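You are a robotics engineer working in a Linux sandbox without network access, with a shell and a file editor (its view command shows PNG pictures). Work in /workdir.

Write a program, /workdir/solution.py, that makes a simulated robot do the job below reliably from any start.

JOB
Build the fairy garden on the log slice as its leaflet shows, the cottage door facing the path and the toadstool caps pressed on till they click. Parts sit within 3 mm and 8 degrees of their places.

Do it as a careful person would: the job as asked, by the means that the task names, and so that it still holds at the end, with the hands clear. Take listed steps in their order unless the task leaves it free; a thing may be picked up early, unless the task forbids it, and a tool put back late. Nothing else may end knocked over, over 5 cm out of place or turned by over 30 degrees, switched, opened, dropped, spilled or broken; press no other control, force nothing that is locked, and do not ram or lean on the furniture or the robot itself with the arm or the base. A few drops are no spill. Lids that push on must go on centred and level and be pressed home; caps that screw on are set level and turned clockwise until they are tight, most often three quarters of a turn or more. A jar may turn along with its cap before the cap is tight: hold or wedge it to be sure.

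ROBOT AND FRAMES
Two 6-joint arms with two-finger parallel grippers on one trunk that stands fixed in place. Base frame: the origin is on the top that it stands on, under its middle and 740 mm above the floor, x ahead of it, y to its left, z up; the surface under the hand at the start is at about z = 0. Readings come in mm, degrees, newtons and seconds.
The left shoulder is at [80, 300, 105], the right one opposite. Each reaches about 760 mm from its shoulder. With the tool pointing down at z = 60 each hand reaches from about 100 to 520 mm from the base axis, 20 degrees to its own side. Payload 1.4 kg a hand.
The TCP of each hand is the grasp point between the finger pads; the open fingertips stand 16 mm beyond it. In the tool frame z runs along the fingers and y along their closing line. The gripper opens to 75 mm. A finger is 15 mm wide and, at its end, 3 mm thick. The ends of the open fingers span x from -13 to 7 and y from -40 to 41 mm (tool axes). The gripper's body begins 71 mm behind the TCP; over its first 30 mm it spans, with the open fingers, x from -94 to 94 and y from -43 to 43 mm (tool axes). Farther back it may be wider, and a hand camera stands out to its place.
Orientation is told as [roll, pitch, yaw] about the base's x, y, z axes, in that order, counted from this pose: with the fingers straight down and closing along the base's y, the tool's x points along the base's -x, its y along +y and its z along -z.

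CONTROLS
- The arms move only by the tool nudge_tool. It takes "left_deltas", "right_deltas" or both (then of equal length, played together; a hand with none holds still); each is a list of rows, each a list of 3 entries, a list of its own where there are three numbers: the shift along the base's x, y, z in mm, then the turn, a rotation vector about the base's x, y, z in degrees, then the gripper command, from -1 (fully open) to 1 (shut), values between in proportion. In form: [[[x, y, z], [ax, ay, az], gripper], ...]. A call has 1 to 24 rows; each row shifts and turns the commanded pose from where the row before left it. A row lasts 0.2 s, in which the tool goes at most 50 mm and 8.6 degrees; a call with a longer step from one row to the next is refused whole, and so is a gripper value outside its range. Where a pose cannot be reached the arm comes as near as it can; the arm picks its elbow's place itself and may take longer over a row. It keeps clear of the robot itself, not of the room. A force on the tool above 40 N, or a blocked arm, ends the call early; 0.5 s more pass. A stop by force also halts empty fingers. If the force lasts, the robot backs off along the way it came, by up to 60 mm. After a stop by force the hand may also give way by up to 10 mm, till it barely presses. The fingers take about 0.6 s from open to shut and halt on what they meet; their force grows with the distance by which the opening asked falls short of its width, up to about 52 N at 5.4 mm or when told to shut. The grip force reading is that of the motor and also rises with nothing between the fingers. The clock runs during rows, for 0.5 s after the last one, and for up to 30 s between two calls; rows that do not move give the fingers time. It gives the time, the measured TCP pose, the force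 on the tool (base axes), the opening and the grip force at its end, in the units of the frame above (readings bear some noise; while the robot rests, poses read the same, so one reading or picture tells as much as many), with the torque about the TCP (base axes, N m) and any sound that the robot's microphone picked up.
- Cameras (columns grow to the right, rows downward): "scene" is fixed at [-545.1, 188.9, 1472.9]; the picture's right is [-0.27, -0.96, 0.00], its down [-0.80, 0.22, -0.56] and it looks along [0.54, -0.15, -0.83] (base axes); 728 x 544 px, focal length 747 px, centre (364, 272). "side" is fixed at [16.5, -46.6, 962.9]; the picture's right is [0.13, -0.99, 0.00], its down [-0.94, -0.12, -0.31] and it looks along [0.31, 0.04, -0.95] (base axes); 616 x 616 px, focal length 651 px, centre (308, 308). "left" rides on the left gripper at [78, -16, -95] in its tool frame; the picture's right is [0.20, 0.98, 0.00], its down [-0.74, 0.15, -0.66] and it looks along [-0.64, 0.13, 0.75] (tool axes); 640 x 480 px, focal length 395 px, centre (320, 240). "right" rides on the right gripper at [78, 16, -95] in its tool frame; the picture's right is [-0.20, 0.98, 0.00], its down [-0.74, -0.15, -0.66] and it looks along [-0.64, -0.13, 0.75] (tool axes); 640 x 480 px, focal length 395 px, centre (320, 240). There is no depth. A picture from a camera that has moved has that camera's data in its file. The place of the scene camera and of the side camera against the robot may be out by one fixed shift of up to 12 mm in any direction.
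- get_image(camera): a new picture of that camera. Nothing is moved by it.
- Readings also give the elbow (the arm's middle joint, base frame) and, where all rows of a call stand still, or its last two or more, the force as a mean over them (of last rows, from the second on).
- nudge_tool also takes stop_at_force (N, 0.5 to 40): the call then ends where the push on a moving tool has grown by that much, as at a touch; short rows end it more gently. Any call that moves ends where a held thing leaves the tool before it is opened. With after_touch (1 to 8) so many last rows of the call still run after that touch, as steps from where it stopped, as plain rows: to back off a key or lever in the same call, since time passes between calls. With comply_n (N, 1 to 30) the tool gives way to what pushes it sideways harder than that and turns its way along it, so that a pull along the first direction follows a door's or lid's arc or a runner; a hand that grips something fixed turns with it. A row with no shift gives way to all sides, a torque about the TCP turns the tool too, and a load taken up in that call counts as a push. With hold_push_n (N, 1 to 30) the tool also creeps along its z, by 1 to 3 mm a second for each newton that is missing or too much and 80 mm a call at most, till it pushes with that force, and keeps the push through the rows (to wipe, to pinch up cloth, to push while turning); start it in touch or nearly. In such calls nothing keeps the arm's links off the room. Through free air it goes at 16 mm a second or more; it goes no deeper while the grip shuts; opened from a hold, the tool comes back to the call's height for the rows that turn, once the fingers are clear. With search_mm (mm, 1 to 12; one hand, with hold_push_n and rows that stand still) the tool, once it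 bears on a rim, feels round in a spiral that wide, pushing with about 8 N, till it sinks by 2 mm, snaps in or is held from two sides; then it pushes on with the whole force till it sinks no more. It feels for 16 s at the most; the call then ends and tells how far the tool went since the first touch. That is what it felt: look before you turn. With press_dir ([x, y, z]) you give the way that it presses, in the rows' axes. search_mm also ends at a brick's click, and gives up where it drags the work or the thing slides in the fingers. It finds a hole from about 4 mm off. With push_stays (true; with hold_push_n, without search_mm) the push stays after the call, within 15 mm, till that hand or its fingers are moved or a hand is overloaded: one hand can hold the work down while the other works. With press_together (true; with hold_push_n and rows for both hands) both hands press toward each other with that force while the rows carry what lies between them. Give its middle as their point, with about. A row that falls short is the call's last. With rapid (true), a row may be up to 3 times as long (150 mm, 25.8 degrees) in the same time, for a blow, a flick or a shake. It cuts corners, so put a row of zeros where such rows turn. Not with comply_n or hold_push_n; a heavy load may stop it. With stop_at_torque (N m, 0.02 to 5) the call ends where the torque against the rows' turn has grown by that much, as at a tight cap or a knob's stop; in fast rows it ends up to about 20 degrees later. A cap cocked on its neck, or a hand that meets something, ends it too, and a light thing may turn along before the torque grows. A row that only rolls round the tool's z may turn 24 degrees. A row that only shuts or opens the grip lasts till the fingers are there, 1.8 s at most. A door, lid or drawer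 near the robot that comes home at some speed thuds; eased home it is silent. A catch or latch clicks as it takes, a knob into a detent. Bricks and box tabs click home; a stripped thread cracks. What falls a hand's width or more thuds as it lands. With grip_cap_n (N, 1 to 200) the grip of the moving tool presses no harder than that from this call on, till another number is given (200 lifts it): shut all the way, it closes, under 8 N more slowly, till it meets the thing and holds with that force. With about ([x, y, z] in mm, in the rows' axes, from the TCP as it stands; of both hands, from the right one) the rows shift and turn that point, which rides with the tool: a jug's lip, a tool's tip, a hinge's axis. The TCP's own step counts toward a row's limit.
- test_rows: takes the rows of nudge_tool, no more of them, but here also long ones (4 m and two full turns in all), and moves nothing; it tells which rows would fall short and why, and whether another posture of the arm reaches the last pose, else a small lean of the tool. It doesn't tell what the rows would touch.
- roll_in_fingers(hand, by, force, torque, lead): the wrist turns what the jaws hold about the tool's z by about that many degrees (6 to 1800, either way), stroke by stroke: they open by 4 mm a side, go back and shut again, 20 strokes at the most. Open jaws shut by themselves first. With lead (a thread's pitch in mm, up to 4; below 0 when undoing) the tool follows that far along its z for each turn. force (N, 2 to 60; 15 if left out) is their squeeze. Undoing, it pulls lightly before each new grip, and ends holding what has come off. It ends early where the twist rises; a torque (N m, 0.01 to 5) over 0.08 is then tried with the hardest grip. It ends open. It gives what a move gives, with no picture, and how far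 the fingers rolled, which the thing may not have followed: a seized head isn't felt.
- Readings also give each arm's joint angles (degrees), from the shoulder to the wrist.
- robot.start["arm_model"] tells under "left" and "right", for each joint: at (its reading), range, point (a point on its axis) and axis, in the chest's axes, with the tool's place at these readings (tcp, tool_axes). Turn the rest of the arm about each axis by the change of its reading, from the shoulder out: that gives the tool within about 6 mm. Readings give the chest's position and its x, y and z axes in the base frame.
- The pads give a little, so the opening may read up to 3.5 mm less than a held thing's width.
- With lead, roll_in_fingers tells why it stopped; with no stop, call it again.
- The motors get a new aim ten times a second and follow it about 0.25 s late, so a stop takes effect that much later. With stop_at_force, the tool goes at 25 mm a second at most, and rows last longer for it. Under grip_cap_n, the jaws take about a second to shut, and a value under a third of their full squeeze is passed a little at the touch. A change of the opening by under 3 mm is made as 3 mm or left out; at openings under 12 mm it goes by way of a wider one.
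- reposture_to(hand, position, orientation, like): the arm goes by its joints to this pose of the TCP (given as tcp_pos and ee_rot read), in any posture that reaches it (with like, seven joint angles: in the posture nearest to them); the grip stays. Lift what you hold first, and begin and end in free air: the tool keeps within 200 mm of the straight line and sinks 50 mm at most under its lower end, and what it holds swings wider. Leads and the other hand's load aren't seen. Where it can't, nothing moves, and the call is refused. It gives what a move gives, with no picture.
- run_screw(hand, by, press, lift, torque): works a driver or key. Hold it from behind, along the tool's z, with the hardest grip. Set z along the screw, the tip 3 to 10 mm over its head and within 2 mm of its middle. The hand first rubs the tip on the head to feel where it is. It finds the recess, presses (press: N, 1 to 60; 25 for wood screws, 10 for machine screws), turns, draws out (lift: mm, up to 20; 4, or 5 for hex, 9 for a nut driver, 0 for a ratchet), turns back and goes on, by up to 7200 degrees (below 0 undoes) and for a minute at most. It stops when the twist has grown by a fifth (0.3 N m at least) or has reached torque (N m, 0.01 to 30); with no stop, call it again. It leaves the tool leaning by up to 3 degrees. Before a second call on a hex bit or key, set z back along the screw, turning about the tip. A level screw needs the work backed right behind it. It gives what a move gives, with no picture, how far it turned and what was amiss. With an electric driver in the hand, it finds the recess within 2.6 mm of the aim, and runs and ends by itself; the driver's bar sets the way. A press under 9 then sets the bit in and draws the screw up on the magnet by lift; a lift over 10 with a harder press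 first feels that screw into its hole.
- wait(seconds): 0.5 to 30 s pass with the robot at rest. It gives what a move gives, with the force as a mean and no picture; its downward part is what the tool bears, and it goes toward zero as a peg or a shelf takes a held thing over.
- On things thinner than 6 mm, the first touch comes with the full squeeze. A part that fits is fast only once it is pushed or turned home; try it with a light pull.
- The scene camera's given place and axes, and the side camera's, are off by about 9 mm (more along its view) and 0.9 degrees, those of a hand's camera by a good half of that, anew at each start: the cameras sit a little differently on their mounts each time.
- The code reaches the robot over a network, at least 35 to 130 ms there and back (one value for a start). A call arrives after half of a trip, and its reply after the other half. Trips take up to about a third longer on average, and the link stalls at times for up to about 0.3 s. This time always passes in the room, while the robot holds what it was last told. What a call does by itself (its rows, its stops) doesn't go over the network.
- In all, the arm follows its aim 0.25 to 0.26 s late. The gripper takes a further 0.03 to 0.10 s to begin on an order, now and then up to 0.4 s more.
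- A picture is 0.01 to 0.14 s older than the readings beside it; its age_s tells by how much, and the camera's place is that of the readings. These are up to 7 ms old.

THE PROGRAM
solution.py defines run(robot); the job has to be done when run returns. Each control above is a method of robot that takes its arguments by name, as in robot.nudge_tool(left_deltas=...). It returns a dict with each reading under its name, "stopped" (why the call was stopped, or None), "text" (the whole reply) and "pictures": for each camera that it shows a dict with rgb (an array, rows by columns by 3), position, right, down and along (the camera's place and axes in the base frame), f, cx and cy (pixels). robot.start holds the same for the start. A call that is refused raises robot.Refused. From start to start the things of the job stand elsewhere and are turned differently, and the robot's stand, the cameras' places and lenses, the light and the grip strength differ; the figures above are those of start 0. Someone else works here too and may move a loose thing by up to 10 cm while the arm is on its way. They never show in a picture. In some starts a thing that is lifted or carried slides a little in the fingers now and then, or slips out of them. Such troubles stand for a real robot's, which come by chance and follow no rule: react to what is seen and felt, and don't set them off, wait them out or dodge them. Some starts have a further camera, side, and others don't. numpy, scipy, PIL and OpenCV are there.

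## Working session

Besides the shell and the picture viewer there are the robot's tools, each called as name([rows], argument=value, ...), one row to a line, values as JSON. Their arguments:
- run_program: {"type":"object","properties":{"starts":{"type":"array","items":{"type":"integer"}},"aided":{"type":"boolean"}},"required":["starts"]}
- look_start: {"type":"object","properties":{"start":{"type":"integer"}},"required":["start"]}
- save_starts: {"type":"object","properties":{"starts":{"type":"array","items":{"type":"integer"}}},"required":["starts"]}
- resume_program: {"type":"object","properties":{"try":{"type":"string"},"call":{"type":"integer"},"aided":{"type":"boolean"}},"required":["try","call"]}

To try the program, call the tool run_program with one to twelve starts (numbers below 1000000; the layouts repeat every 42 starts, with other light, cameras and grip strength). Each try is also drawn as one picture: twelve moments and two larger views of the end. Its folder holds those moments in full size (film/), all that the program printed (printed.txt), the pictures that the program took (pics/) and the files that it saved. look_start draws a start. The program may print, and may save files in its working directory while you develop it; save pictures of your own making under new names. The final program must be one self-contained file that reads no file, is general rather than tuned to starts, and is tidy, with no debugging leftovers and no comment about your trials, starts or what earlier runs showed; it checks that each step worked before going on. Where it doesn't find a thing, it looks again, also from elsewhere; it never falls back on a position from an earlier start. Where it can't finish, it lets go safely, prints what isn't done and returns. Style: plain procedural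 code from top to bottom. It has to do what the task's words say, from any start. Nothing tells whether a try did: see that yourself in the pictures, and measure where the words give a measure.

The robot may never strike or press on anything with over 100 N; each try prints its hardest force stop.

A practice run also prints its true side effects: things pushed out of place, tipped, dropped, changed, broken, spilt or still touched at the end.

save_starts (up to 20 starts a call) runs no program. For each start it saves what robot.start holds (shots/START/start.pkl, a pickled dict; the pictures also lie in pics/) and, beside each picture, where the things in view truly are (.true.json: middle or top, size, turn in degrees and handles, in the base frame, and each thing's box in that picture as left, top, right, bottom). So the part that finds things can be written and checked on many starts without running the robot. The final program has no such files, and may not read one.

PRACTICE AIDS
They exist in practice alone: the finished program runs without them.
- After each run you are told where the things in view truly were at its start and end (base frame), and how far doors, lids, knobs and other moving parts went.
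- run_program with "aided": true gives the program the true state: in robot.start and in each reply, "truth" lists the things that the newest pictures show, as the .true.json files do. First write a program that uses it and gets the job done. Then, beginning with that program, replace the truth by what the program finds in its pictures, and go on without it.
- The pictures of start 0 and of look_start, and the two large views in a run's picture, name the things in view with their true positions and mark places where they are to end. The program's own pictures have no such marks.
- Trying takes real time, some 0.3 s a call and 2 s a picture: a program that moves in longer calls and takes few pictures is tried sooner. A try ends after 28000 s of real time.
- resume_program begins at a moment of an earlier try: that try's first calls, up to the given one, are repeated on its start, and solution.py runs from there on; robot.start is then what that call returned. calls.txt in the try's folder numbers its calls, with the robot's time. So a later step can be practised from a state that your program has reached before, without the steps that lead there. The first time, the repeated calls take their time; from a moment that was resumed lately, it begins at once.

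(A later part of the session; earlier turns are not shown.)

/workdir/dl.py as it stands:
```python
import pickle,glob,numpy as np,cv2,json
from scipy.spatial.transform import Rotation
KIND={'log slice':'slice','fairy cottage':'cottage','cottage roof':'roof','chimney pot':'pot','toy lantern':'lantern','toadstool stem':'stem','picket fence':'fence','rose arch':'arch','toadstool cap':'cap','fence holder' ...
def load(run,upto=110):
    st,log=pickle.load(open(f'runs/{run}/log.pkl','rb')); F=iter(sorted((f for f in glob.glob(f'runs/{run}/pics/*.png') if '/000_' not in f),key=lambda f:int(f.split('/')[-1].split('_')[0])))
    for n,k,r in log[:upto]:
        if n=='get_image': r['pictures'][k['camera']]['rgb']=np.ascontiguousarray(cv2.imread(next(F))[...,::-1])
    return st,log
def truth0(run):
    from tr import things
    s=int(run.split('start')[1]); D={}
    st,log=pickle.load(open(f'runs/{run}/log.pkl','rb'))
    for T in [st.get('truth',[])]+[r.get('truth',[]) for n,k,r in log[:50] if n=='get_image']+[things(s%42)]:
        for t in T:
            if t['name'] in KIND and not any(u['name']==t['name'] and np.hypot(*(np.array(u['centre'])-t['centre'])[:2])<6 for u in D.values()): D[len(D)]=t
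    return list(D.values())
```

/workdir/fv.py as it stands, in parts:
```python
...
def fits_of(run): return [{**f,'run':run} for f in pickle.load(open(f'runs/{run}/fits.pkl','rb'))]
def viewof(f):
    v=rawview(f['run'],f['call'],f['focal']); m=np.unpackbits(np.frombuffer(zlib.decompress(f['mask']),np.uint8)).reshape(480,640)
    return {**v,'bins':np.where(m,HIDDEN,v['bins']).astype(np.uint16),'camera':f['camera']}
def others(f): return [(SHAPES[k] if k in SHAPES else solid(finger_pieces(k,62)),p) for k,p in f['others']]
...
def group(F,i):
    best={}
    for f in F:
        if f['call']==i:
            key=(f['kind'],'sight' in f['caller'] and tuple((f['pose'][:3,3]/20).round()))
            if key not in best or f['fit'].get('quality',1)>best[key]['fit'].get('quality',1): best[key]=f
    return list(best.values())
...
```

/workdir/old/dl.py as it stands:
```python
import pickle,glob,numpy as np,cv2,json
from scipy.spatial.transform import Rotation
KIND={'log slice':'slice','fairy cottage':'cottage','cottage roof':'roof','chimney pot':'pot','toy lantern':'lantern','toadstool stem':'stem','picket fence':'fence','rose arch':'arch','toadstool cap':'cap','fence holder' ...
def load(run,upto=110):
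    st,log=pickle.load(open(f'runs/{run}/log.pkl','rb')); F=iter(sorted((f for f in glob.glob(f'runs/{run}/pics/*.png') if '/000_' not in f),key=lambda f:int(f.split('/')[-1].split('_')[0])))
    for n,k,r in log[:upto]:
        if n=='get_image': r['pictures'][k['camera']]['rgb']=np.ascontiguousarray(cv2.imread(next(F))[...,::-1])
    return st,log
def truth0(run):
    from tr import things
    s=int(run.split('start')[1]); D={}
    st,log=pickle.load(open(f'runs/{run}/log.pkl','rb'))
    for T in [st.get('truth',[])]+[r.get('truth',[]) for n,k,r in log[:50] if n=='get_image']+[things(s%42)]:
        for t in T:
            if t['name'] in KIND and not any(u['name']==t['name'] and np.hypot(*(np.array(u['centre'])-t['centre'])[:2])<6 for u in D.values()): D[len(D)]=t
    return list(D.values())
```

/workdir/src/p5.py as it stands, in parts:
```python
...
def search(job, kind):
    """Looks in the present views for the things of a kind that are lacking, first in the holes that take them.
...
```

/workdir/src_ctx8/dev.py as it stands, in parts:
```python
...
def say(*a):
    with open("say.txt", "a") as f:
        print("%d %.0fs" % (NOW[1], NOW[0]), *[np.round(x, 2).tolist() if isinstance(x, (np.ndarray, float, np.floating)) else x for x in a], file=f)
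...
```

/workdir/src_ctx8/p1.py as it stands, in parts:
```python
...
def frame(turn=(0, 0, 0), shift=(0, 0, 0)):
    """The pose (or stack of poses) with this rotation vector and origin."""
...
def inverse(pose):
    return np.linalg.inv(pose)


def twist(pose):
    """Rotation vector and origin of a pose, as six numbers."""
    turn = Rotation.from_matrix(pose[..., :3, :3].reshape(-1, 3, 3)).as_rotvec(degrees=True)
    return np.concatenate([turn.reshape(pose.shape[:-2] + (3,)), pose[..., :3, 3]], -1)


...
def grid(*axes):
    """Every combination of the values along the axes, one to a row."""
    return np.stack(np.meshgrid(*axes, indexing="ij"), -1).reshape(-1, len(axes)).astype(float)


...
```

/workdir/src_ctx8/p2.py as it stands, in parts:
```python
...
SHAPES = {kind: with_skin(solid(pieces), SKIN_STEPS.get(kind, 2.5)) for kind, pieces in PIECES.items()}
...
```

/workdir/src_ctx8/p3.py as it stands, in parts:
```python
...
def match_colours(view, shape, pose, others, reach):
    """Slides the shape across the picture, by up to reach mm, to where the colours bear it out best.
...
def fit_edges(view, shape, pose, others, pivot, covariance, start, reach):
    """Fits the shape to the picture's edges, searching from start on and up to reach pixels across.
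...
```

```bash
cd /workdir && sed -n 448,585p runs/019_start83/say.txt | cut -c1-200; cat fv.py | head -40
```

```text
535 712s ====== fence (66, -59, 27, 28)
535 712s plan [568.43, -245.18, 32.25] right 2.22 6.8 27.0 [0.0, 0.0, 0.0] True
537 714s travel right [[12.0, 53.0, 35.0, 78.0, 115.0, 63.0]]
542 726s observe fence 0.52 0.56 0.94 335 [0.35, 0.29, -0.56, 1.97, -0.17, 0.53]
545 729s observe fence 0.44 0.51 0.92 343 [0.35, 0.17, -0.33, 0.33, -0.44, -0.22]
547 732s gripped fence 6.8 5.9 [-0.05, -0.07, -0.02, 0.58, -0.35, 0.33]
550 735s follow [0.5, 0.55, 0.56, 0.47, 0.43, 0.47, 0.36, 0.49, 0.56, 0.45, 0.37, 0.43, 0.45, 0.36, 0.35]
550 735s load fence 0.55 232 [-0.09, -0.44, -0.06, -0.59, 0.0, 0.78] 5.9
550 735s ====== fence (66, -59, 27, 28)
551 735s travel right [[25.0, 17.0, 88.0, 56.0, 68.0, -56.0]]
555 745s follow [0.53, 0.51, 0.51, 0.68, 0.68, 0.7, 0.65, 0.66, 0.51, 0.7, 0.69, 0.62, 0.68, 0.72, 0.73]
555 745s load fence 0.73 366 [2.2, 14.31, 4.63, 4.16, -1.89, 6.56] 5.9
555 745s observe slice 0.79 0.93 0.4 42 [-0.16, -0.03, 0.13, -0.22, 0.86, 0.45]
555 745s line up [-0.73, -13.99, 15.5] 15.64
558 749s follow [0.59, 0.6, 0.43, 0.48, 0.38, 0.36, 0.28, 0.4, 0.32, 0.32, 0.35, 0.38, 0.34, 0.57, 0.37]
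558 749s load fence 0.59 367 [-0.0, -0.0, 0.0, -0.0, 0.0, 0.0] 5.9
558 749s observe slice 0.52 0.64 0.41 100 [-0.59, 0.28, -0.32, 1.1, 0.6, 0.3]
558 749s line up [-1.98, 1.64, 1.24] 2.82
561 752s follow [0.64, 0.64, 0.38]
561 752s load fence 0.64 367 [0.0, -0.0, 0.0, -0.0, 0.0, -0.0] 5.9
561 752s observe slice 0.57 0.67 0.41 93 [-0.58, 0.4, -0.31, 0.94, 0.59, 0.17]
561 752s line up [-1.06, 0.33, 2.16] 1.4
564 755s follow [0.7, 0.7, 0.68]
564 755s load fence 0.7 367 [-0.0, -0.0, 0.0, -0.0, 0.0, -0.0] 5.9
564 755s observe slice 0.54 0.66 0.43 93 [-0.51, 0.27, -0.26, 0.48, 1.13, -0.26]
564 755s line up [1.67, -0.33, 0.41] 1.73
567 758s follow [0.69, 0.7, 0.68]
567 758s load fence 0.69 368 [0.0, -0.0, 0.0, -0.0, 0.0, -0.0] 5.9
567 758s observe slice 0.54 0.66 0.44 91 [-0.66, 0.22, -0.32, 0.16, 0.56, 0.54]
567 758s line up [0.75, 0.32, -1.33] 0.92
568 759s lowered [0.28, 1.12, 6.23] [0.8, -0.9, 4.6]
569 761s press 6.0 [0.8, -0.2, 9.2] [-0.08, -0.38, 0.18] [-1.21, -0.88, -1.44] [-0.0, -0.42, 0.86, -0.6, 0.12, -0.29] [0.0, 1.83, 1.49, 2.59, 2.52, 0.25]
570 762s pressed [0.08, 1.54, 6.35] [-0.6, -0.6, 1.7]
573 764s follow [0.65, 0.66, 0.43]
573 764s load fence 0.65 367 [-0.0, -0.0, 0.0, -0.0, 0.0, -0.0] 5.9
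573 764s observe slice 0.55 0.62 0.42 74 [-0.02, 0.12, -0.12, 0.12, 1.11, 0.18]
573 764s line up [-1.16, -0.36, 1.21] 1.33
576 767s follow [0.66, 0.66, 0.55]
576 767s load fence 0.66 367 [-0.0, -0.0, 0.0, -0.0, 0.0, -0.0] 5.9
576 767s observe slice 0.59 0.69 0.42 87 [-0.53, 0.23, -0.31, 0.58, 1.19, -0.08]
576 767s line up [0.56, -0.13, 1.97] 0.86
579 769s follow [0.63, 0.63, 0.36]
579 769s load fence 0.63 366 [-0.0, -0.0, 0.0, -0.0, 0.0, -0.0] 5.9
579 769s observe slice 0.55 0.64 0.43 79 [-0.06, 0.12, -0.09, -0.22, 0.88, 0.38]
579 769s line up [0.69, -0.64, -0.54] 1.06
582 772s follow [0.61, 0.62, 0.39]
582 772s load fence 0.61 366 [-0.0, -0.0, 0.0, -0.0, 0.0, -0.0] 5.9
582 772s observe slice 0.54 0.65 0.43 97 [-0.62, 0.23, -0.27, 0.18, 0.72, 0.09]
582 772s line up [0.23, 0.74, 0.47] 0.81
583 774s lowered [0.15, 1.61, 6.77] [-0.5, -0.4, 4.6]
584 775s press 6.0 [-0.5, 0.0, 10.0] [-0.31, 0.14, -0.15] [-0.52, -0.51, -1.77] [0.08, 0.04, 0.24, -0.16, 0.32, 0.17] [0.0, 1.83, 1.49, 2.59, 2.55, 0.25]
585 776s pressed [0.61, 1.3, 6.76] [1.6, -0.6, 3.2]
588 778s follow [0.56, 0.57, 0.4, 0.42, 0.34, 0.34, 0.26, 0.36, 0.34, 0.35, 0.31, 0.39, 0.35, 0.42, 0.33]
588 778s load fence 0.56 367 [-0.0, -0.0, 0.0, -0.0, 0.0, -0.0] 5.9
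588 778s observe slice 0.58 0.68 0.41 78 [-0.04, 0.16, -0.13, -0.19, 0.85, 0.5]
588 778s line up [-2.13, -1.08, -0.96] 2.49
591 782s follow [0.64, 0.65, 0.47]
591 782s load fence 0.64 367 [-0.0, -0.0, 0.0, -0.0, 0.0, -0.0] 5.9
591 782s observe slice 0.56 0.63 0.43 81 [-0.04, 0.12, -0.11, 0.07, 0.89, 0.37]
591 782s line up [0.17, -1.16, -0.39] 1.19
594 784s follow [0.65, 0.65, 0.66]
594 784s load fence 0.65 366 [-0.0, -0.0, 0.0, -0.0, 0.0, -0.0] 5.9
594 784s observe slice 0.57 0.66 0.43 74 [-0.03, 0.16, -0.1, 0.32, 0.53, 0.37]
594 784s line up [1.42, 0.21, 0.35] 1.48
597 787s follow [0.63, 0.65, 0.59]
597 787s load fence 0.63 367 [-0.0, -0.0, 0.0, -0.0, 0.0, 0.0] 5.9
597 787s observe slice 0.58 0.68 0.42 83 [-0.52, 0.15, -0.26, 0.49, 0.47, 0.05]
597 787s line up [-0.78, 0.6, 1.56] 1.18
600 789s follow [0.65, 0.66, 0.66]
600 789s load fence 0.65 367 [-0.0, -0.0, 0.0, -0.0, 0.0, 0.0] 5.9
600 789s observe slice 0.6 0.7 0.42 87 [-0.4, 0.21, -0.35, 0.45, 0.92, -0.19]
600 789s line up [0.27, 0.35, 1.29] 0.64
601 791s lowered [0.82, -0.31, 6.61] [-0.1, -0.3, 4.8]
602 792s press 6.0 [0.4, 0.1, 9.5] [-0.21, 0.22, 0.0] [-0.71, -0.31, -1.64] [0.05, 0.12, 0.13, 0.02, 0.14, -0.0] [0.0, 1.83, 1.5, 2.68, 2.47, 0.27]
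603 794s pressed [0.73, 0.45, 6.82] [-1.2, -0.3, 1.9]
606 796s follow [0.68, 0.71, 0.7]
606 796s load fence 0.68 367 [-0.0, -0.0, 0.0, -0.0, 0.0, 0.0] 5.9
606 796s observe slice 0.6 0.7 0.41 68 [-0.02, 0.14, -0.12, 0.21, 1.46, -0.05]
606 796s line up [0.55, 1.82, 0.29] 1.94
609 798s follow [0.6, 0.63, 0.56]
609 798s load fence 0.6 367 [-0.0, -0.0, 0.0, -0.0, 0.0, 0.0] 5.9
609 798s observe slice 0.54 0.65 0.44 102 [-0.66, 0.23, -0.23, 0.61, -0.64, 0.55]
609 798s line up [0.37, 2.13, -1.38] 2.22
612 801s follow [0.65, 0.68, 0.61]
612 801s load fence 0.65 366 [-0.0, -0.0, 0.0, -0.0, 0.0, 0.0] 5.9
612 801s observe slice 0.55 0.66 0.44 104 [-0.54, 0.26, -0.35, 0.65, -0.13, 0.6]
612 801s line up [-0.22, 0.14, -0.01] 0.37
613 803s lowered [0.55, 0.35, 6.31] [0.4, 0.9, 3.5]
614 804s press 6.0 [0.1, 0.4, 8.0] [-0.12, 0.29, -0.04] [-1.19, 0.1, -1.54] [0.09, 0.05, 0.22, -0.04, 0.06, 0.14] [0.0, 1.82, 1.49, 2.63, 2.47, 0.27]
615 805s pressed [0.99, -0.36, 6.32] [1.2, -0.3, 2.8]
618 808s follow [0.66, 0.69, 0.69]
618 808s load fence 0.66 366 [-0.0, -0.0, 0.0, -0.0, 0.0, 0.0] 5.9
618 808s observe slice 0.55 0.66 0.43 86 [-0.45, 0.18, -0.17, 0.46, 0.79, -0.12]
618 808s line up [0.06, -2.65, 2.51] 2.77
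621 810s follow [0.59, 0.64, 0.53]
621 810s load fence 0.59 366 [-0.0, -0.0, 0.0, -0.0, 0.0, 0.0] 5.9
621 810s observe slice 0.57 0.65 0.43 83 [-0.08, 0.08, -0.1, -0.13, 0.6, 0.43]
621 810s line up [1.36, -0.86, -1.24] 1.74
624 813s follow [0.6, 0.64, 0.65]
624 813s load fence 0.6 367 [-0.0, -0.0, 0.0, -0.0, 0.0, 0.0] 5.9
624 813s observe slice 0.55 0.66 0.43 76 [-0.03, 0.09, -0.06, -0.14, 0.58, 0.65]
624 813s line up [1.08, -0.29, 0.99] 1.21
627 816s follow [0.61, 0.66, 0.65]
627 816s load fence 0.61 367 [-0.0, -0.0, 0.0, -0.0, 0.0, 0.0] 5.9
627 816s observe slice 0.56 0.66 0.42 90 [-0.46, 0.12, -0.19, -0.2, 0.33, 0.66]
627 816s line up [-0.37, 0.08, 0.46] 0.55
628 817s lowered [0.49, 0.43, 5.78] [-0.3, 0.2, 2.9]
629 819s press 6.0 [0.3, -0.5, 8.9] [-0.32, 0.21, -0.09] [-1.01, -0.12, -1.86] [0.15, 0.05, 0.25, -0.1, 0.3, 0.18] [0.0, 1.81, 1.49, 2.64, 2.46, 0.26]
630 820s pressed [0.24, 1.4, 5.9] [0.4, -0.6, 3.3]
633 822s follow [0.63, 0.66, 0.66]
633 822s load fence 0.63 367 [-0.0, -0.0, 0.0, -0.0, 0.0, 0.0] 5.9
633 822s observe slice 0.56 0.67 0.41 68 [-0.02, 0.11, -0.09, -0.05, 1.44, -0.08]
633 822s line up [-4.09, 0.36, 1.73] 4.3
636 825s follow [0.59, 0.59, 0.65]
636 825s load fence 0.59 367 [-0.0, -0.0, 0.0, -0.0, 0.0, 0.0] 5.9
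636 825s observe slice 0.55 0.67 0.43 99 [-0.41, 0.23, -0.27, 0.73, -0.09, -0.12]
636 825s line up [-1.14, 0.92, 1.46] 1.64
639 827s follow [0.61, 0.65, 0.52]
639 827s load fence 0.61 367 [-0.0, -0.0, 0.0, -0.0, 0.0, 0.0] 5.9
639 827s observe slice 0.54 0.64 0.43 105 [-0.48, 0.23, -0.35, 0.58, -0.17, 0.2]
639 827s line up [-0.23, -0.06, -0.3] 0.39
640 829s lowered [1.91, 0.89, 6.32] [0.3, 0.5, 3.9]
641 831s press 6.0 [-1.9, -1.3, 8.5] [-0.13, 0.06, -0.13] [-1.25, 0.87, -1.93] [0.25, -0.13, 0.58, -0.6, 0.22, 0.41] [0.0, 1.83, 1.49, 2.61, 2.47, 0.27]
642 832s pressed [2.51, 1.42, 6.53] [1.2, -0.7, 4.7]
643 833s SETBACK the fence didn't go into its seat
646 835s travel right [[29.0, 10.0, 93.0, 49.0, 63.0, -67.0], [49.0, 6.0, 94.0, 66.0, 111.0, -105.0]]
652 842s travel right [[28.0, 1.0, 91.0, 75.0, 105.0, -9.0], [10.0, 15.0, 81.0, 76.0, 67.0, 71.0]]
658 856s travel right [[3.0, -14.0, 125.0, 41.0, 58.0, 108.0]]
661 860s stock pot 0.52 [(0.55, 0.85), (0.63, 0.47)]
661 860s stock cap 0.41 [(0.45, 1.0), (0.44, 1.0), (0.36, 0.43)]
661 860s stock cap 0.42 [(0.42, 1.0), (0.45, 1.0), (0.46, 0.7)]
661 860s stock cap 0.37 [(0.43, 0.87)]
661 860s stock lantern 0.69 [(0.78, 1.0), (0.69, 1.0)]
661 860s stock fence 0.59 [(0.66, 0.88), (0.62, 0.97)]
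661 860s stock arch 0.41 [(0.48, 0.98)]
661 860s stock slice 0.51 [(0.58, 0.52), (0.56, 0.5), (0.54, 0.38)]
661 860s stock fence holder 0.66 [(0.77, 0.67), (0.71, 0.6)]
661 860s ====== fence (66, -59, 27, 28)
"""Recorded fits: fv.py run i,j,k [crop]"""
from off2 import *
import zlib,functools
@functools.lru_cache(64)
def files(run):
    log=pickle.load(open(f'runs/{run}/log.pkl','rb'))[1]
    F=sorted((f for f in glob.glob(f'runs/{run}/pics/*.png') if '/000_' not in f),key=lambda f:int(os.path.basename(f).split('_')[0]))
    return dict(zip([i+1 for i,e in enumerate(log) if e[0]=='get_image'],F))
@functools.lru_cache(8)
def rawview(run,call,focal): return view_of(np.ascontiguousarray(cv2.imread(files(run)[call])[...,::-1]),focal)
def fits_of(run): return [{**f,'run':run} for f in pickle.load(open(f'runs/{run}/fits.pkl','rb'))]
def viewof(f):
    v=rawview(f['run'],f['call'],f['focal']); m=np.unpackbits(np.frombuffer(zlib.decompress(f['mask']),np.uint8)).reshape(480,640)
    return {**v,'bins':np.where(m,HIDDEN,v['bins']).astype(np.uint16),'camera':f['camera']}
def others(f): return [(SHAPES[k] if k in SHAPES else solid(finger_pieces(k,62)),p) for k,p in f['others']]
def again(f): return measure(viewof(f),f['kind'],f['pose'],others(f),f['pivot'],f['cov'])
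def overlay(fs,crop=None,zoom=1):
    v=viewof(fs[-1]); im=v['smooth'].copy(); im[v['bins']==HIDDEN]=im[v['bins']==HIDDEN]*0.85
    P=[visible_edges(viewof(f),SHAPES[f['kind']],f['fit']['pose'],others(f))[1] for f in fs]; x0=y0=0
    if crop:
        c=project(v,carry(fs[0]['fit']['pose'],[SHAPES[fs[0]['kind']]['middle']]))[0]
        x0,y0=int(np.clip(c[0]-crop/2,0,640-crop)),int(np.clip(c[1]-crop/2,0,480-crop)); im=im[y0:y0+crop,x0:x0+crop]
    im=cv2.resize(im,None,fx=zoom,fy=zoom,interpolation=cv2.INTER_CUBIC)
    for p,col in zip(P,[(0,255,255),(255,0,255),(255,255,0),(0,255,0)]*9):
        for u in ((p-(x0,y0)+.5)*zoom).astype(int):
            if 0<=u[0]<im.shape[1] and 0<=u[1]<im.shape[0]: im[u[1]:u[1]+1+(zoom>1),u[0]:u[0]+1+(zoom>1)]=col
    return im
def group(F,i):
    best={}
    for f in F:
        if f['call']==i:
            key=(f['kind'],'sight' in f['caller'] and tuple((f['pose'][:3,3]/20).round()))
            if key not in best or f['fit'].get('quality',1)>best[key]['fit'].get('quality',1): best[key]=f
    return list(best.values())
if __name__=='__main__':
    F=fits_of(sys.argv[1]); idx=[int(x) for x in sys.argv[2].split(',')]; crop=int(sys.argv[3]) if len(sys.argv)>3 else None
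    mont([overlay(group(F,i),crop,max(1,480//crop) if crop else 1) for i in idx],min(len(idx),2 if len(idx)==4 else 3),'v/a.png',idx,1 if crop or len(idx)<5 else .8)
```

```bash
cd /workdir && python fv.py 019_start83 550,555,558,567,573,600
```

```text
(no output)
```

View /workdir/v/a.png

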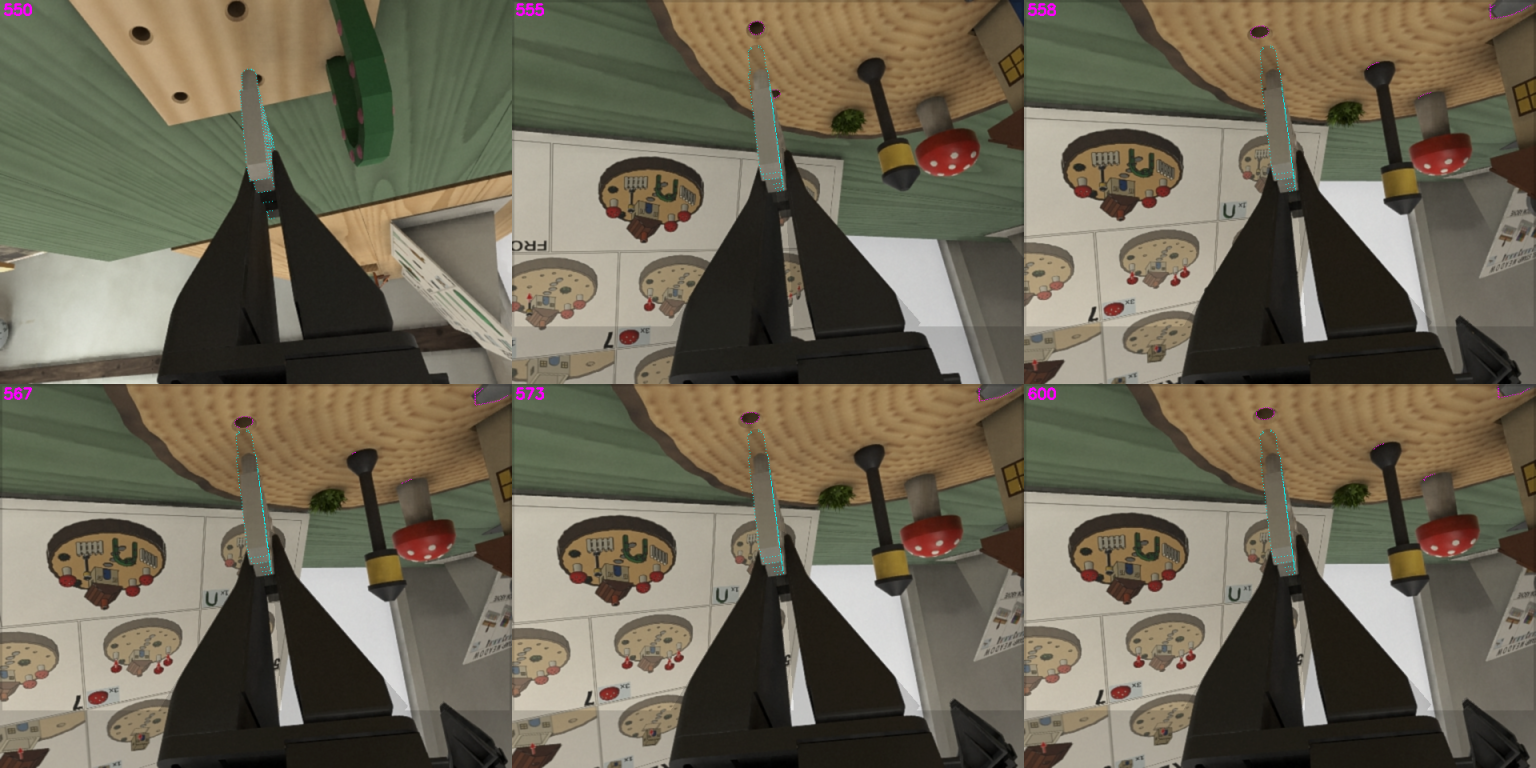

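```bash
cd /workdir && cat > jumps.py <<'E'
import glob,re,ast,numpy as np
for d in sorted(glob.glob('runs/01[5-9]_start*')+glob.glob('runs/02*_start*')):
    try: L=open(d+'/say.txt').read().split('\n')
    except: continue
    grip=None;prev=None
    for i,l in enumerate(L):
        if ' gripped ' in l: grip=l.split()[3:5]; prev=None
        if re.match(r'\d+ \d+s load ',l):
            t=np.array(ast.literal_eval(re.search(r'\[.*\]',l).group(0)))
            f=ast.literal_eval(re.search(r'\[.*\]',L[i-1]).group(0)) if ' follow ' in L[i-1] else [0]
            if np.linalg.norm(t[:3])>4 or np.linalg.norm(t[3:])>3.5:
                nxt=next((m for m in L[i:] if 'SETBACK' in m or ' seated ' in m or 'snap' in m or ' gripped ' in m),'')
                n=0
                for m in L[i:]:
                    if m==nxt: break
                    n+=' lowered' in m
                print(d[5:],l.split()[0],grip,'prev',prev,f[:3],max(f[3:],default=0),t.round(1).tolist(),'lowered',n,' '.join(nxt.split()[2:4]))
            prev=l.split()[4]
E
python jumps.py | cut -c1-200; sed -n 1,200p src/p3.py
```

```text
015_start2 450 ['stem', '16'] prev 0.35 [0.29, 0.34, 0.35] 0.49 [1.6, 15.0, -1.6, -3.1, 0.8, 2.8] lowered 0 SETBACK the
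015_start2 454 ['stem', '16'] prev 0.49 [0.49, 0.53, 0.54] 0.78 [-1.0, 19.4, 2.7, -4.7, -1.1, 5.5] lowered 0 SETBACK the
017_start10 95 ['cottage', '50'] prev None [0.13, 0.23, 0.35] 0.64 [-3.8, -0.6, 2.9, 2.8, 0.4, 2.7] lowered 1 seated cottage
018_start18 149 ['roof', '54.6'] prev 0.76 [0.76, 0.76, 0.88] 0 [-0.2, 1.3, -0.2, 4.2, -0.5, -4.0] lowered 1 seated roof
018_start41 231 ['stem', '16'] prev None [0.11, 0.12, 0.16] 0.52 [-0.6, 3.9, 0.2, 0.8, 0.3, 17.4] lowered 1 seated stem
018_start41 850 ['cap', '32'] prev 0.66 [0.55, 0.56, 0.78] 0 [0.2, 0.9, 0.0, 3.1, -0.5, -2.9] lowered 1 heard :
019_start25 105 ['cottage', '50'] prev 0.5 [0.42, 0.45, 0.44] 0.58 [0.6, 7.2, 0.4, 2.1, -0.1, 1.2] lowered 0 seated cottage
019_start25 172 ['roof', '54.6'] prev None [0.41, 0.58, 0.65] 0 [0.2, 7.9, 0.2, -2.1, 0.4, 1.7] lowered 0 SETBACK the
019_start25 178 ['roof', '54.6'] prev 0.65 [0.11, 0.19, 0.29] 0.51 [0.4, 8.4, -0.4, 4.0, -0.8, 7.6] lowered 0 SETBACK the
019_start25 294 ['roof', '54.6'] prev 0.33 [0.19, 0.19, 0.29] 0.56 [-0.1, 21.4, -0.0, 2.0, -0.2, 10.6] lowered 0 gripped roof
019_start25 763 ['arch', '10'] prev 0.72 [0.28, 0.66, 0.68] 0 [-0.2, -0.2, 0.0, 1.1, 0.2, 3.5] lowered 1 seated arch
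019_start31 367 ['cap', '32'] prev None [0.25, 0.3, 0.83] 0 [0.1, -0.4, -0.0, -0.3, -0.2, -4.0] lowered 1 heard :
019_start37 195 ['roof', '54.6'] prev 0.74 [0.7, 0.71, 0.83] 0 [-0.1, 1.2, -0.1, 3.4, -0.2, -3.5] lowered 1 seated roof
019_start37 615 ['fence', '6.8'] prev 0.69 [0.38, 0.4, 0.5] 0.6 [0.3, -2.1, 0.4, 1.6, 0.1, 3.4] lowered 1 seated fence
019_start83 555 ['fence', '6.8'] prev 0.55 [0.53, 0.51, 0.51] 0.73 [2.2, 14.3, 4.6, 4.2, -1.9, 6.6] lowered 6 SETBACK the


# ---------------------------------------------------------------- fitting a shape to a picture

def project(view, points):
    """Pixels of points that are given in the camera's frame."""
    return points[..., :2] / np.maximum(points[..., 2:], 1) * view["focal"] + view["centre"]


def rays_through(view, pixels):
    return np.concatenate([(pixels - view["centre"]) / view["focal"], np.ones(pixels.shape[:-1] + (1,))], -1)


def bins_at(view, pixels):
    """The colour bins at these pixels. The picture's border counts as hidden, and so does all beyond it."""
    columns, rows = np.moveaxis(np.clip(pixels + 0.5, 0, 2 * view["centre"]).astype(int), -1, 0)
    return view["bins"][rows, columns]


def paint(view, mask, pieces, pose):
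    """Marks in the mask where convex pieces show, at this pose in the camera's frame."""
    for corners in pieces:
        points = carry(pose, corners)
        if points[:, 2].min() > 10:
            cv2.fillConvexPoly(mask, cv2.convexHull(project(view, points).round().astype(np.int32)), 1)


def match_colours(view, shape, pose, others, reach):
    """Slides the shape across the picture, by up to reach mm, to where the colours bear it out best.

    Poses are in the camera's frame. Gives the score (1 at best, 0 for nothing there), the share of the shape that
    is in sight, and the pose."""
    corners = np.clip(project(view, carry(pose, shape["corners"])), -150, 2 * view["centre"] + 150)
    step = max(1, np.sqrt(np.ptp(corners, axis=0).prod()) / np.clip(shape["radius"] / 3, 18, 40))
    spans = [np.arange(values.min() - 2 * step, values.max() + 3 * step, step) for values in corners.T]
    pixels = grid(*spans)
    rays = rays_through(view, pixels)
    depth, owner, colour, _ = cast([(shape, pose)], rays)
    other_depth, _, other_colour, _ = cast(others, rays)
    counts = np.bincount(colour[owner == 0], minlength=1)
    inside = (owner == 0) & (depth < other_depth) & ((other_colour != STONE) | (colour != WHITE))
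    around = cv2.dilate(np.uint8(inside).reshape(len(spans[0]), -1), np.ones((5, 5))).ravel() > 0
    around &= (owner < 0) & (other_colour != counts.argmax())
    if inside.sum() < 5:
        return 0, 0, pose
    weights = np.append(counts[colour[inside]] ** -0.5 / np.sqrt(counts).sum(),
                        np.full(around.sum(), -inside.sum() / counts.sum() / (around.sum() + 1))) / 2
    colours = np.append(colour[inside], np.full(around.sum(), counts.argmax()))
    pixels = np.concatenate([pixels[inside], pixels[around]])
    scale = carry(pose, [shape["middle"]])[0, 2] / view["focal"]
    slide, span = np.zeros(2), reach / scale
    while True:
        slides = slide + grid(range(-4, 5), range(-4, 5)) * span / 4
        bins = bins_at(view, pixels + slides[:, None])
        scores = LIKENESS[bins, colours] @ weights
        best = np.argmax(scores - 0.04 * (length(slides) * scale / reach) ** 2)
        slide, span = slides[best], span / 2
        if span < max(2.4, step):
            return scores[best], (bins[best] != HIDDEN) @ abs(weights), shifted((*slide * scale, 0)) @ pose


def visible_edges(view, shape, pose, others):
    """Points on the edges that the shape shows: in the camera's frame, as pixels, the ways across, the colours."""
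    facing = (shape["sides"] @ (inverse(pose)[:3, 3] - shape["ends"][:, 0])[..., None])[..., 0] > 0
    sharp = (shape["sides"][:, 0] * shape["sides"][:, 1]).sum(1) < 0.8
    ends = carry(pose, shape["ends"][(facing.sum(1) == 1) | (facing.all(1) & sharp)])
    places = project(view, ends) / view["centre"] - 1
    ends = ends[(places.min(1) < 1).all(1) & (places.max(1) > -1).all(1) & (ends[..., 2].min(1) > 15)]
    runs = np.diff(project(view, ends), axis=1)[:, 0]
    reached = np.append(0, np.cumsum(np.minimum(length(runs), 600)))
    stations = np.arange(1, reached[-1], max(2, reached[-1] / 700))
    on = np.searchsorted(reached, stations) - 1
    points = ends[on, 0] + ((stations - reached[on]) / np.diff(reached)[on])[:, None] * (ends[on, 1] - ends[on, 0])
    pixels, across = project(view, points), unit(runs[on]) @ np.array([[0, 1], [-1, 0]])
    rays = rays_through(view, pixels + np.array([0, -1.2, 1.2])[:, None, None] * across)
    depth, owner, colour, normal = (found.reshape((3, len(points)) + found.shape[1:])
                                    for found in cast([(shape, pose)] + others, rays.reshape(-1, 3)))
    hidden = (depth[0] < points[:, 2] - 0.5) | ((owner[1:] > 0) & (depth[1:] < points[:, 2] - 3)).any(0)
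    hidden |= (bins_at(view, pixels + np.array([-3, 3])[:, None, None] * across) == HIDDEN).any(0)
    marked = (colour[1] != colour[2]) | (abs(depth[1] - depth[2]) > 6) | ((normal[1] * normal[2]).sum(1) < 0.7)
    keep = ~hidden & marked & (owner[1:] == 0).any(0)
    return points[keep], pixels[keep], across[keep], colour[1:, keep]


def find_edges(view, pixels, across, colours, radius):
    """How many pixels across each expected edge lies in the picture, and how clear it is there, from 0 to 1."""
    offsets = np.arange(-round(radius) - 2, round(radius) + 2.1, 0.5)
    places = pixels[:, None] + across[:, None] * offsets[:, None]
    levels = cv2.remap(view["smooth"], np.float32(places), None, cv2.INTER_LINEAR, None, cv2.BORDER_REPLICATE) * 1.0
    change = length(levels[:, 4:] - levels[:, :-4])
    contrast = (change / (levels[:, 4:] + levels[:, :-4] + 40).mean(-1))[:, 1:-1]
    bins = bins_at(view, places)
    agreement = (bins[:, :-6] != HIDDEN) * (bins[:, 6:] != HIDDEN) * 1.0
    for side, colour in zip((bins[:, :-6], bins[:, 6:]), colours[..., None]):
        agreement *= np.where(colour < 0, 1, 0.7 + 0.3 * LIKENESS[side, colour])
    peaks = (change[:, 1:-1] >= change[:, 2:]) & (change[:, 1:-1] >= change[:, :-2])
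    scores = peaks * np.minimum(contrast, 0.5) * agreement * np.exp(-0.85 * (offsets[3:-3] / radius) ** 2)
    row, best = np.arange(len(pixels)), scores.argmax(1)
    before, at, after = (change[row, best + shift] for shift in range(3))
    fine = 0.25 * np.clip((before - after) / (before - 2 * at + after - 1e-9), -1, 1)
    return offsets[best + 3] + fine, (scores[row, best] > 0) * np.minimum(contrast[row, best] / 0.15, 1) ** 2


def fit_edges(view, shape, pose, others, pivot, covariance, start, reach):
    """Fits the shape to the picture's edges, searching from start on and up to reach pixels across.

    The shape is expected at pose, give or take a turn and a shift with this covariance in the pivot's frame."""
    change = twist(inverse(pivot) @ start @ inverse(pose) @ pivot)
    stiffness = np.linalg.inv(covariance)
    fit = {"pose": start, "edges": 0, "count": 0}
    for radius in np.geomspace(reach, 1.8, 5):
        points, pixels, across, colours = visible_edges(view, shape, fit["pose"], others)
        if len(points) < 8:
            return {**fit, "edges": 0}
        offsets, clearness = find_edges(view, pixels, across, colours, radius)
        slopes = np.c_[across, -(across * points[:, :2]).sum(1) / points[:, 2]] * view["focal"] / points[:, 2:]
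        levers = carry(inverse(pivot), points) - change[3:]
        jacobian = np.c_[np.radians(np.cross(levers, slopes @ pivot[:3, :3])), slopes @ pivot[:3, :3]]
        step = np.zeros(6)
        for _ in range(3):
            weighted = jacobian.T * clearness / (1 + (3 * (offsets - jacobian @ step) / radius) ** 2)
            step = np.linalg.solve(weighted @ jacobian + stiffness, weighted @ offsets - stiffness @ change)
        change, offsets = change + step, offsets - jacobian @ step
        fit = {"pose": pivot @ frame(change[:3], change[3:]) @ inverse(pivot) @ pose, "count": len(points),
               "pivot": pivot @ shifted(change[3:]), "information": weighted @ jacobian, "pull": weighted @ offsets,
               "edges": np.mean(np.sqrt(clearness) / (1 + (offsets / 0.9) ** 4)), "change": change}
    return fit
```

```bash
cd /workdir && cat > t10.py <<'E'
from fv import *
import off2; off2.VERB=False
def cands(f):
    view=viewof(f); shape=SHAPES[f['kind']]; pose=f['pose']; oth=others(f); tool=f['pivot']; out=[]
    def refit(turn, slide, spread, reach, bonus):
        start = tool @ frame(turn * Y, slide * np.array([0.6, 0, 0.8])) @ inverse(tool) @ pose
        covariance = np.diag(spread * np.array([0.2, 1, 0.2, 1, 0.2, 1])) ** 2
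        fit = fit_edges(view, shape, start, oth, tool, covariance, start, reach)
        s,sh,_=match_colours(view,shape,fit['pose'],oth,0.01)
        return fit['edges'],s/(sh+.02),fit['count'],twist(inverse(tool)@fit['pose']@inverse(pose)@tool),fit['pose']
    return [refit(0, 0, 0.001, 2, 0.05), refit(0, 0, 1, 3.5, 0), refit(0, 0, 1.5, 8, -0.02)]+[refit(turn, slide, 4, 8, -0.1) for turn, slide in grid((-14, 0, 14), (-4, 0, 4, 8))]
CASES=[('017_start10',95),('018_start41',231),('019_start25',105),('019_start25',178),('019_start25',294),('019_start37',615),('019_start83',550),('019_start83',555)]
if __name__=='__main__':
  for run,call in CASES:
    f=[f for f in fits_of(run) if f['call']==call and f['cov'] is None][0]
    C=cands(f); print(run,call,f['kind'])
    for c in C[:3]+sorted(C[3:],key=lambda c:-c[0])[:5]: print('   %.2f col %.2f n %d'%c[:3],c[3].round(1))
E
python t10.py
```

```text
017_start10 95 cottage
   0.13 col 0.52 n 498 [0. 0. 0. 0. 0. 0.]
   0.23 col 0.67 n 494 [-0.1  0.5  0.3  0.4  0.4  1.9]
   0.35 col 0.77 n 496 [-1.6  0.5  2.2 -0.2  0.4  4.7]
   0.64 col 0.83 n 498 [-3.8 -0.6  2.9  2.8  0.3  2.7]
   0.60 col 0.87 n 493 [-3.3 -0.9  3.5  2.4  0.1  3.1]
   0.59 col 0.78 n 487 [-2.  -3.3  3.6  1.8 -0.2  3.1]
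   0.54 col 0.65 n 496 [-3.6  9.1  2.6 -1.6 -0.1  0.8]
   0.46 col 0.68 n 468 [-2.8 15.2  3.3  3.6  0.3  7.2]
018_start41 231 stem
   0.11 col 0.16 n 115 [ 0. -0. -0.  0. -0.  0.]
   0.12 col 0.15 n 113 [ 0.  -0.3  0.  -0.2 -0.   0.3]
   0.16 col 0.20 n 112 [ 0.1 -0.2  0.   0.8 -0.2  1.6]
   0.52 col 0.73 n 128 [-0.6  3.9  0.2  0.8  0.3 17.4]
   0.45 col 0.76 n 119 [-1.1 17.9  0.1 -2.4  0.2 16.5]
   0.38 col 0.62 n 105 [-0.5 18.8  0.  -4.8  0.1 13.6]
   0.35 col 0.52 n 114 [ 0.3 -6.5 -0.   1.2 -0.1 14.9]
   0.26 col -0.09 n 75 [  0.4 -13.7   0.   -0.   -1.3  -0. ]
019_start25 105 cottage
   0.42 col 0.85 n 314 [ 0. -0. -0.  0. -0.  0.]
   0.45 col 0.87 n 318 [-0.1  0.5  0.   0.6  0.1 -0.5]
   0.44 col 0.87 n 321 [-0.   0.5  0.3  0.5  0.2 -0.3]
   0.58 col 0.70 n 306 [ 0.6  7.2  0.4  2.1 -0.1  1.3]
   0.45 col 0.64 n 315 [-0.4 -0.2 -0.4  4.3 -0.1  1.5]
   0.45 col 0.73 n 307 [-1.4 -9.9 -0.9  2.   0.1  0.6]
   0.45 col 0.74 n 307 [-1.4 -9.8 -1.   2.   0.1  0.5]
   0.45 col 0.87 n 326 [ 0.1  0.5  0.4  0.6  0.2 -0.4]
019_start25 178 roof
   0.11 col 0.36 n 358 [-0.  0.  0.  0.  0.  0.]
   0.19 col 0.39 n 346 [ 0.  -0.3 -0.2 -1.  -0.6  1.5]
   0.29 col 0.31 n 338 [-0.   0.5 -0.2 -2.2 -0.7  0.6]
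   0.51 col 0.55 n 358 [ 0.4  8.4 -0.4  4.  -0.8  7.6]
   0.48 col 0.53 n 356 [-0.3  8.1 -0.9  3.9 -0.6  7.7]
   0.42 col 0.48 n 354 [  0.5 -10.2  -0.2   4.5  -0.3   8.8]
   0.39 col 0.50 n 351 [-0.  -8.4 -0.4  1.1 -0.2  6.1]
   0.38 col 0.49 n 348 [-0.1 -7.8 -0.4  1.  -0.2  6.3]
019_start25 294 roof
   0.19 col 0.39 n 356 [ 0. -0. -0. -0. -0. -0.]
   0.19 col 0.40 n 364 [-0.1  0.1  0.2 -0.2 -0.2  0.3]
   0.29 col 0.43 n 369 [-0.1 -3.   0.4  1.7 -0.2  0.9]
   0.56 col 0.62 n 366 [-0.1 21.4 -0.   2.  -0.1 10.6]
   0.43 col 0.58 n 360 [0.1 7.  0.2 1.4 0.  9. ]
   0.43 col 0.47 n 372 [ 0.1 -6.3  0.5  4.8 -0.1  1.9]
   0.40 col 0.46 n 351 [ -0.5 -14.9   0.3   1.8   0.5   5.1]
   0.39 col 0.63 n 354 [ -1.5 -15.6   0.3   5.6   0.2   7.8]
019_start37 615 fence
   0.38 col 0.78 n 190 [-0. -0.  0. -0.  0.  0.]
   0.40 col 0.77 n 191 [ 0.1  0.3  0.  -0.2  0.2  0.2]
   0.50 col 0.82 n 206 [0.2 0.6 0.2 0.8 0.2 2.1]
   0.60 col 0.87 n 201 [ 0.3 -2.1  0.4  1.6  0.1  3.4]
   0.59 col 0.86 n 202 [ 0.4 -2.7  0.4  1.8  0.2  2.9]
   0.55 col 0.83 n 191 [ 0.5 -4.6  0.3  1.8  0.2  2.3]
   0.53 col 0.79 n 205 [0.3 1.  0.3 0.8 0.2 2.4]
   0.40 col 0.68 n 204 [ 0.4  3.9 -0.6 -0.8  0.8 -3. ]
019_start83 550 fence
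   0.50 col 0.84 n 238 [-0. -0.  0.  0.  0.  0.]
   0.55 col 0.84 n 232 [-0.1 -0.4 -0.1 -0.6  0.   0.8]
   0.56 col 0.84 n 238 [-0.1 -0.3 -0.2 -0.7  0.   1. ]
   0.56 col 0.85 n 239 [-0.2 -0.2 -0.3 -0.8  0.1  1.1]
   0.49 col 0.79 n 252 [ 0.5  2.5  0.1  1.   0.9 -5.8]
   0.47 col 0.78 n 241 [ 1.  -6.6 -0.2  4.1  1.2 -8.8]
   0.47 col 0.81 n 230 [  0.8 -12.1  -0.9   2.9   0.5   0.1]
   0.45 col 0.77 n 251 [ 1.   9.9  0.4 -2.9  0.5  2.9]
019_start83 555 fence
   0.53 col 0.74 n 232 [ 0. -0.  0.  0.  0.  0.]
   0.51 col 0.74 n 238 [ 0.   0.3  0.   0.3  0.  -0.1]
   0.51 col 0.74 n 235 [ 0.1  0.2  0.2  0.2 -0.  -0.1]
   0.73 col 0.51 n 366 [ 2.2 14.3  4.6  4.2 -1.9  6.6]
   0.72 col 0.58 n 366 [ 2.3 10.7  4.6  2.4 -1.9  3.4]
   0.70 col 0.58 n 336 [ 2.8 -1.8  4.3  3.7 -1.7  2.6]
   0.70 col 0.57 n 299 [  3.2 -11.8   4.    3.9  -1.5  -0.8]
   0.69 col 0.56 n 334 [ 2.9 -4.6  4.3  6.6 -1.7  6.9]
```

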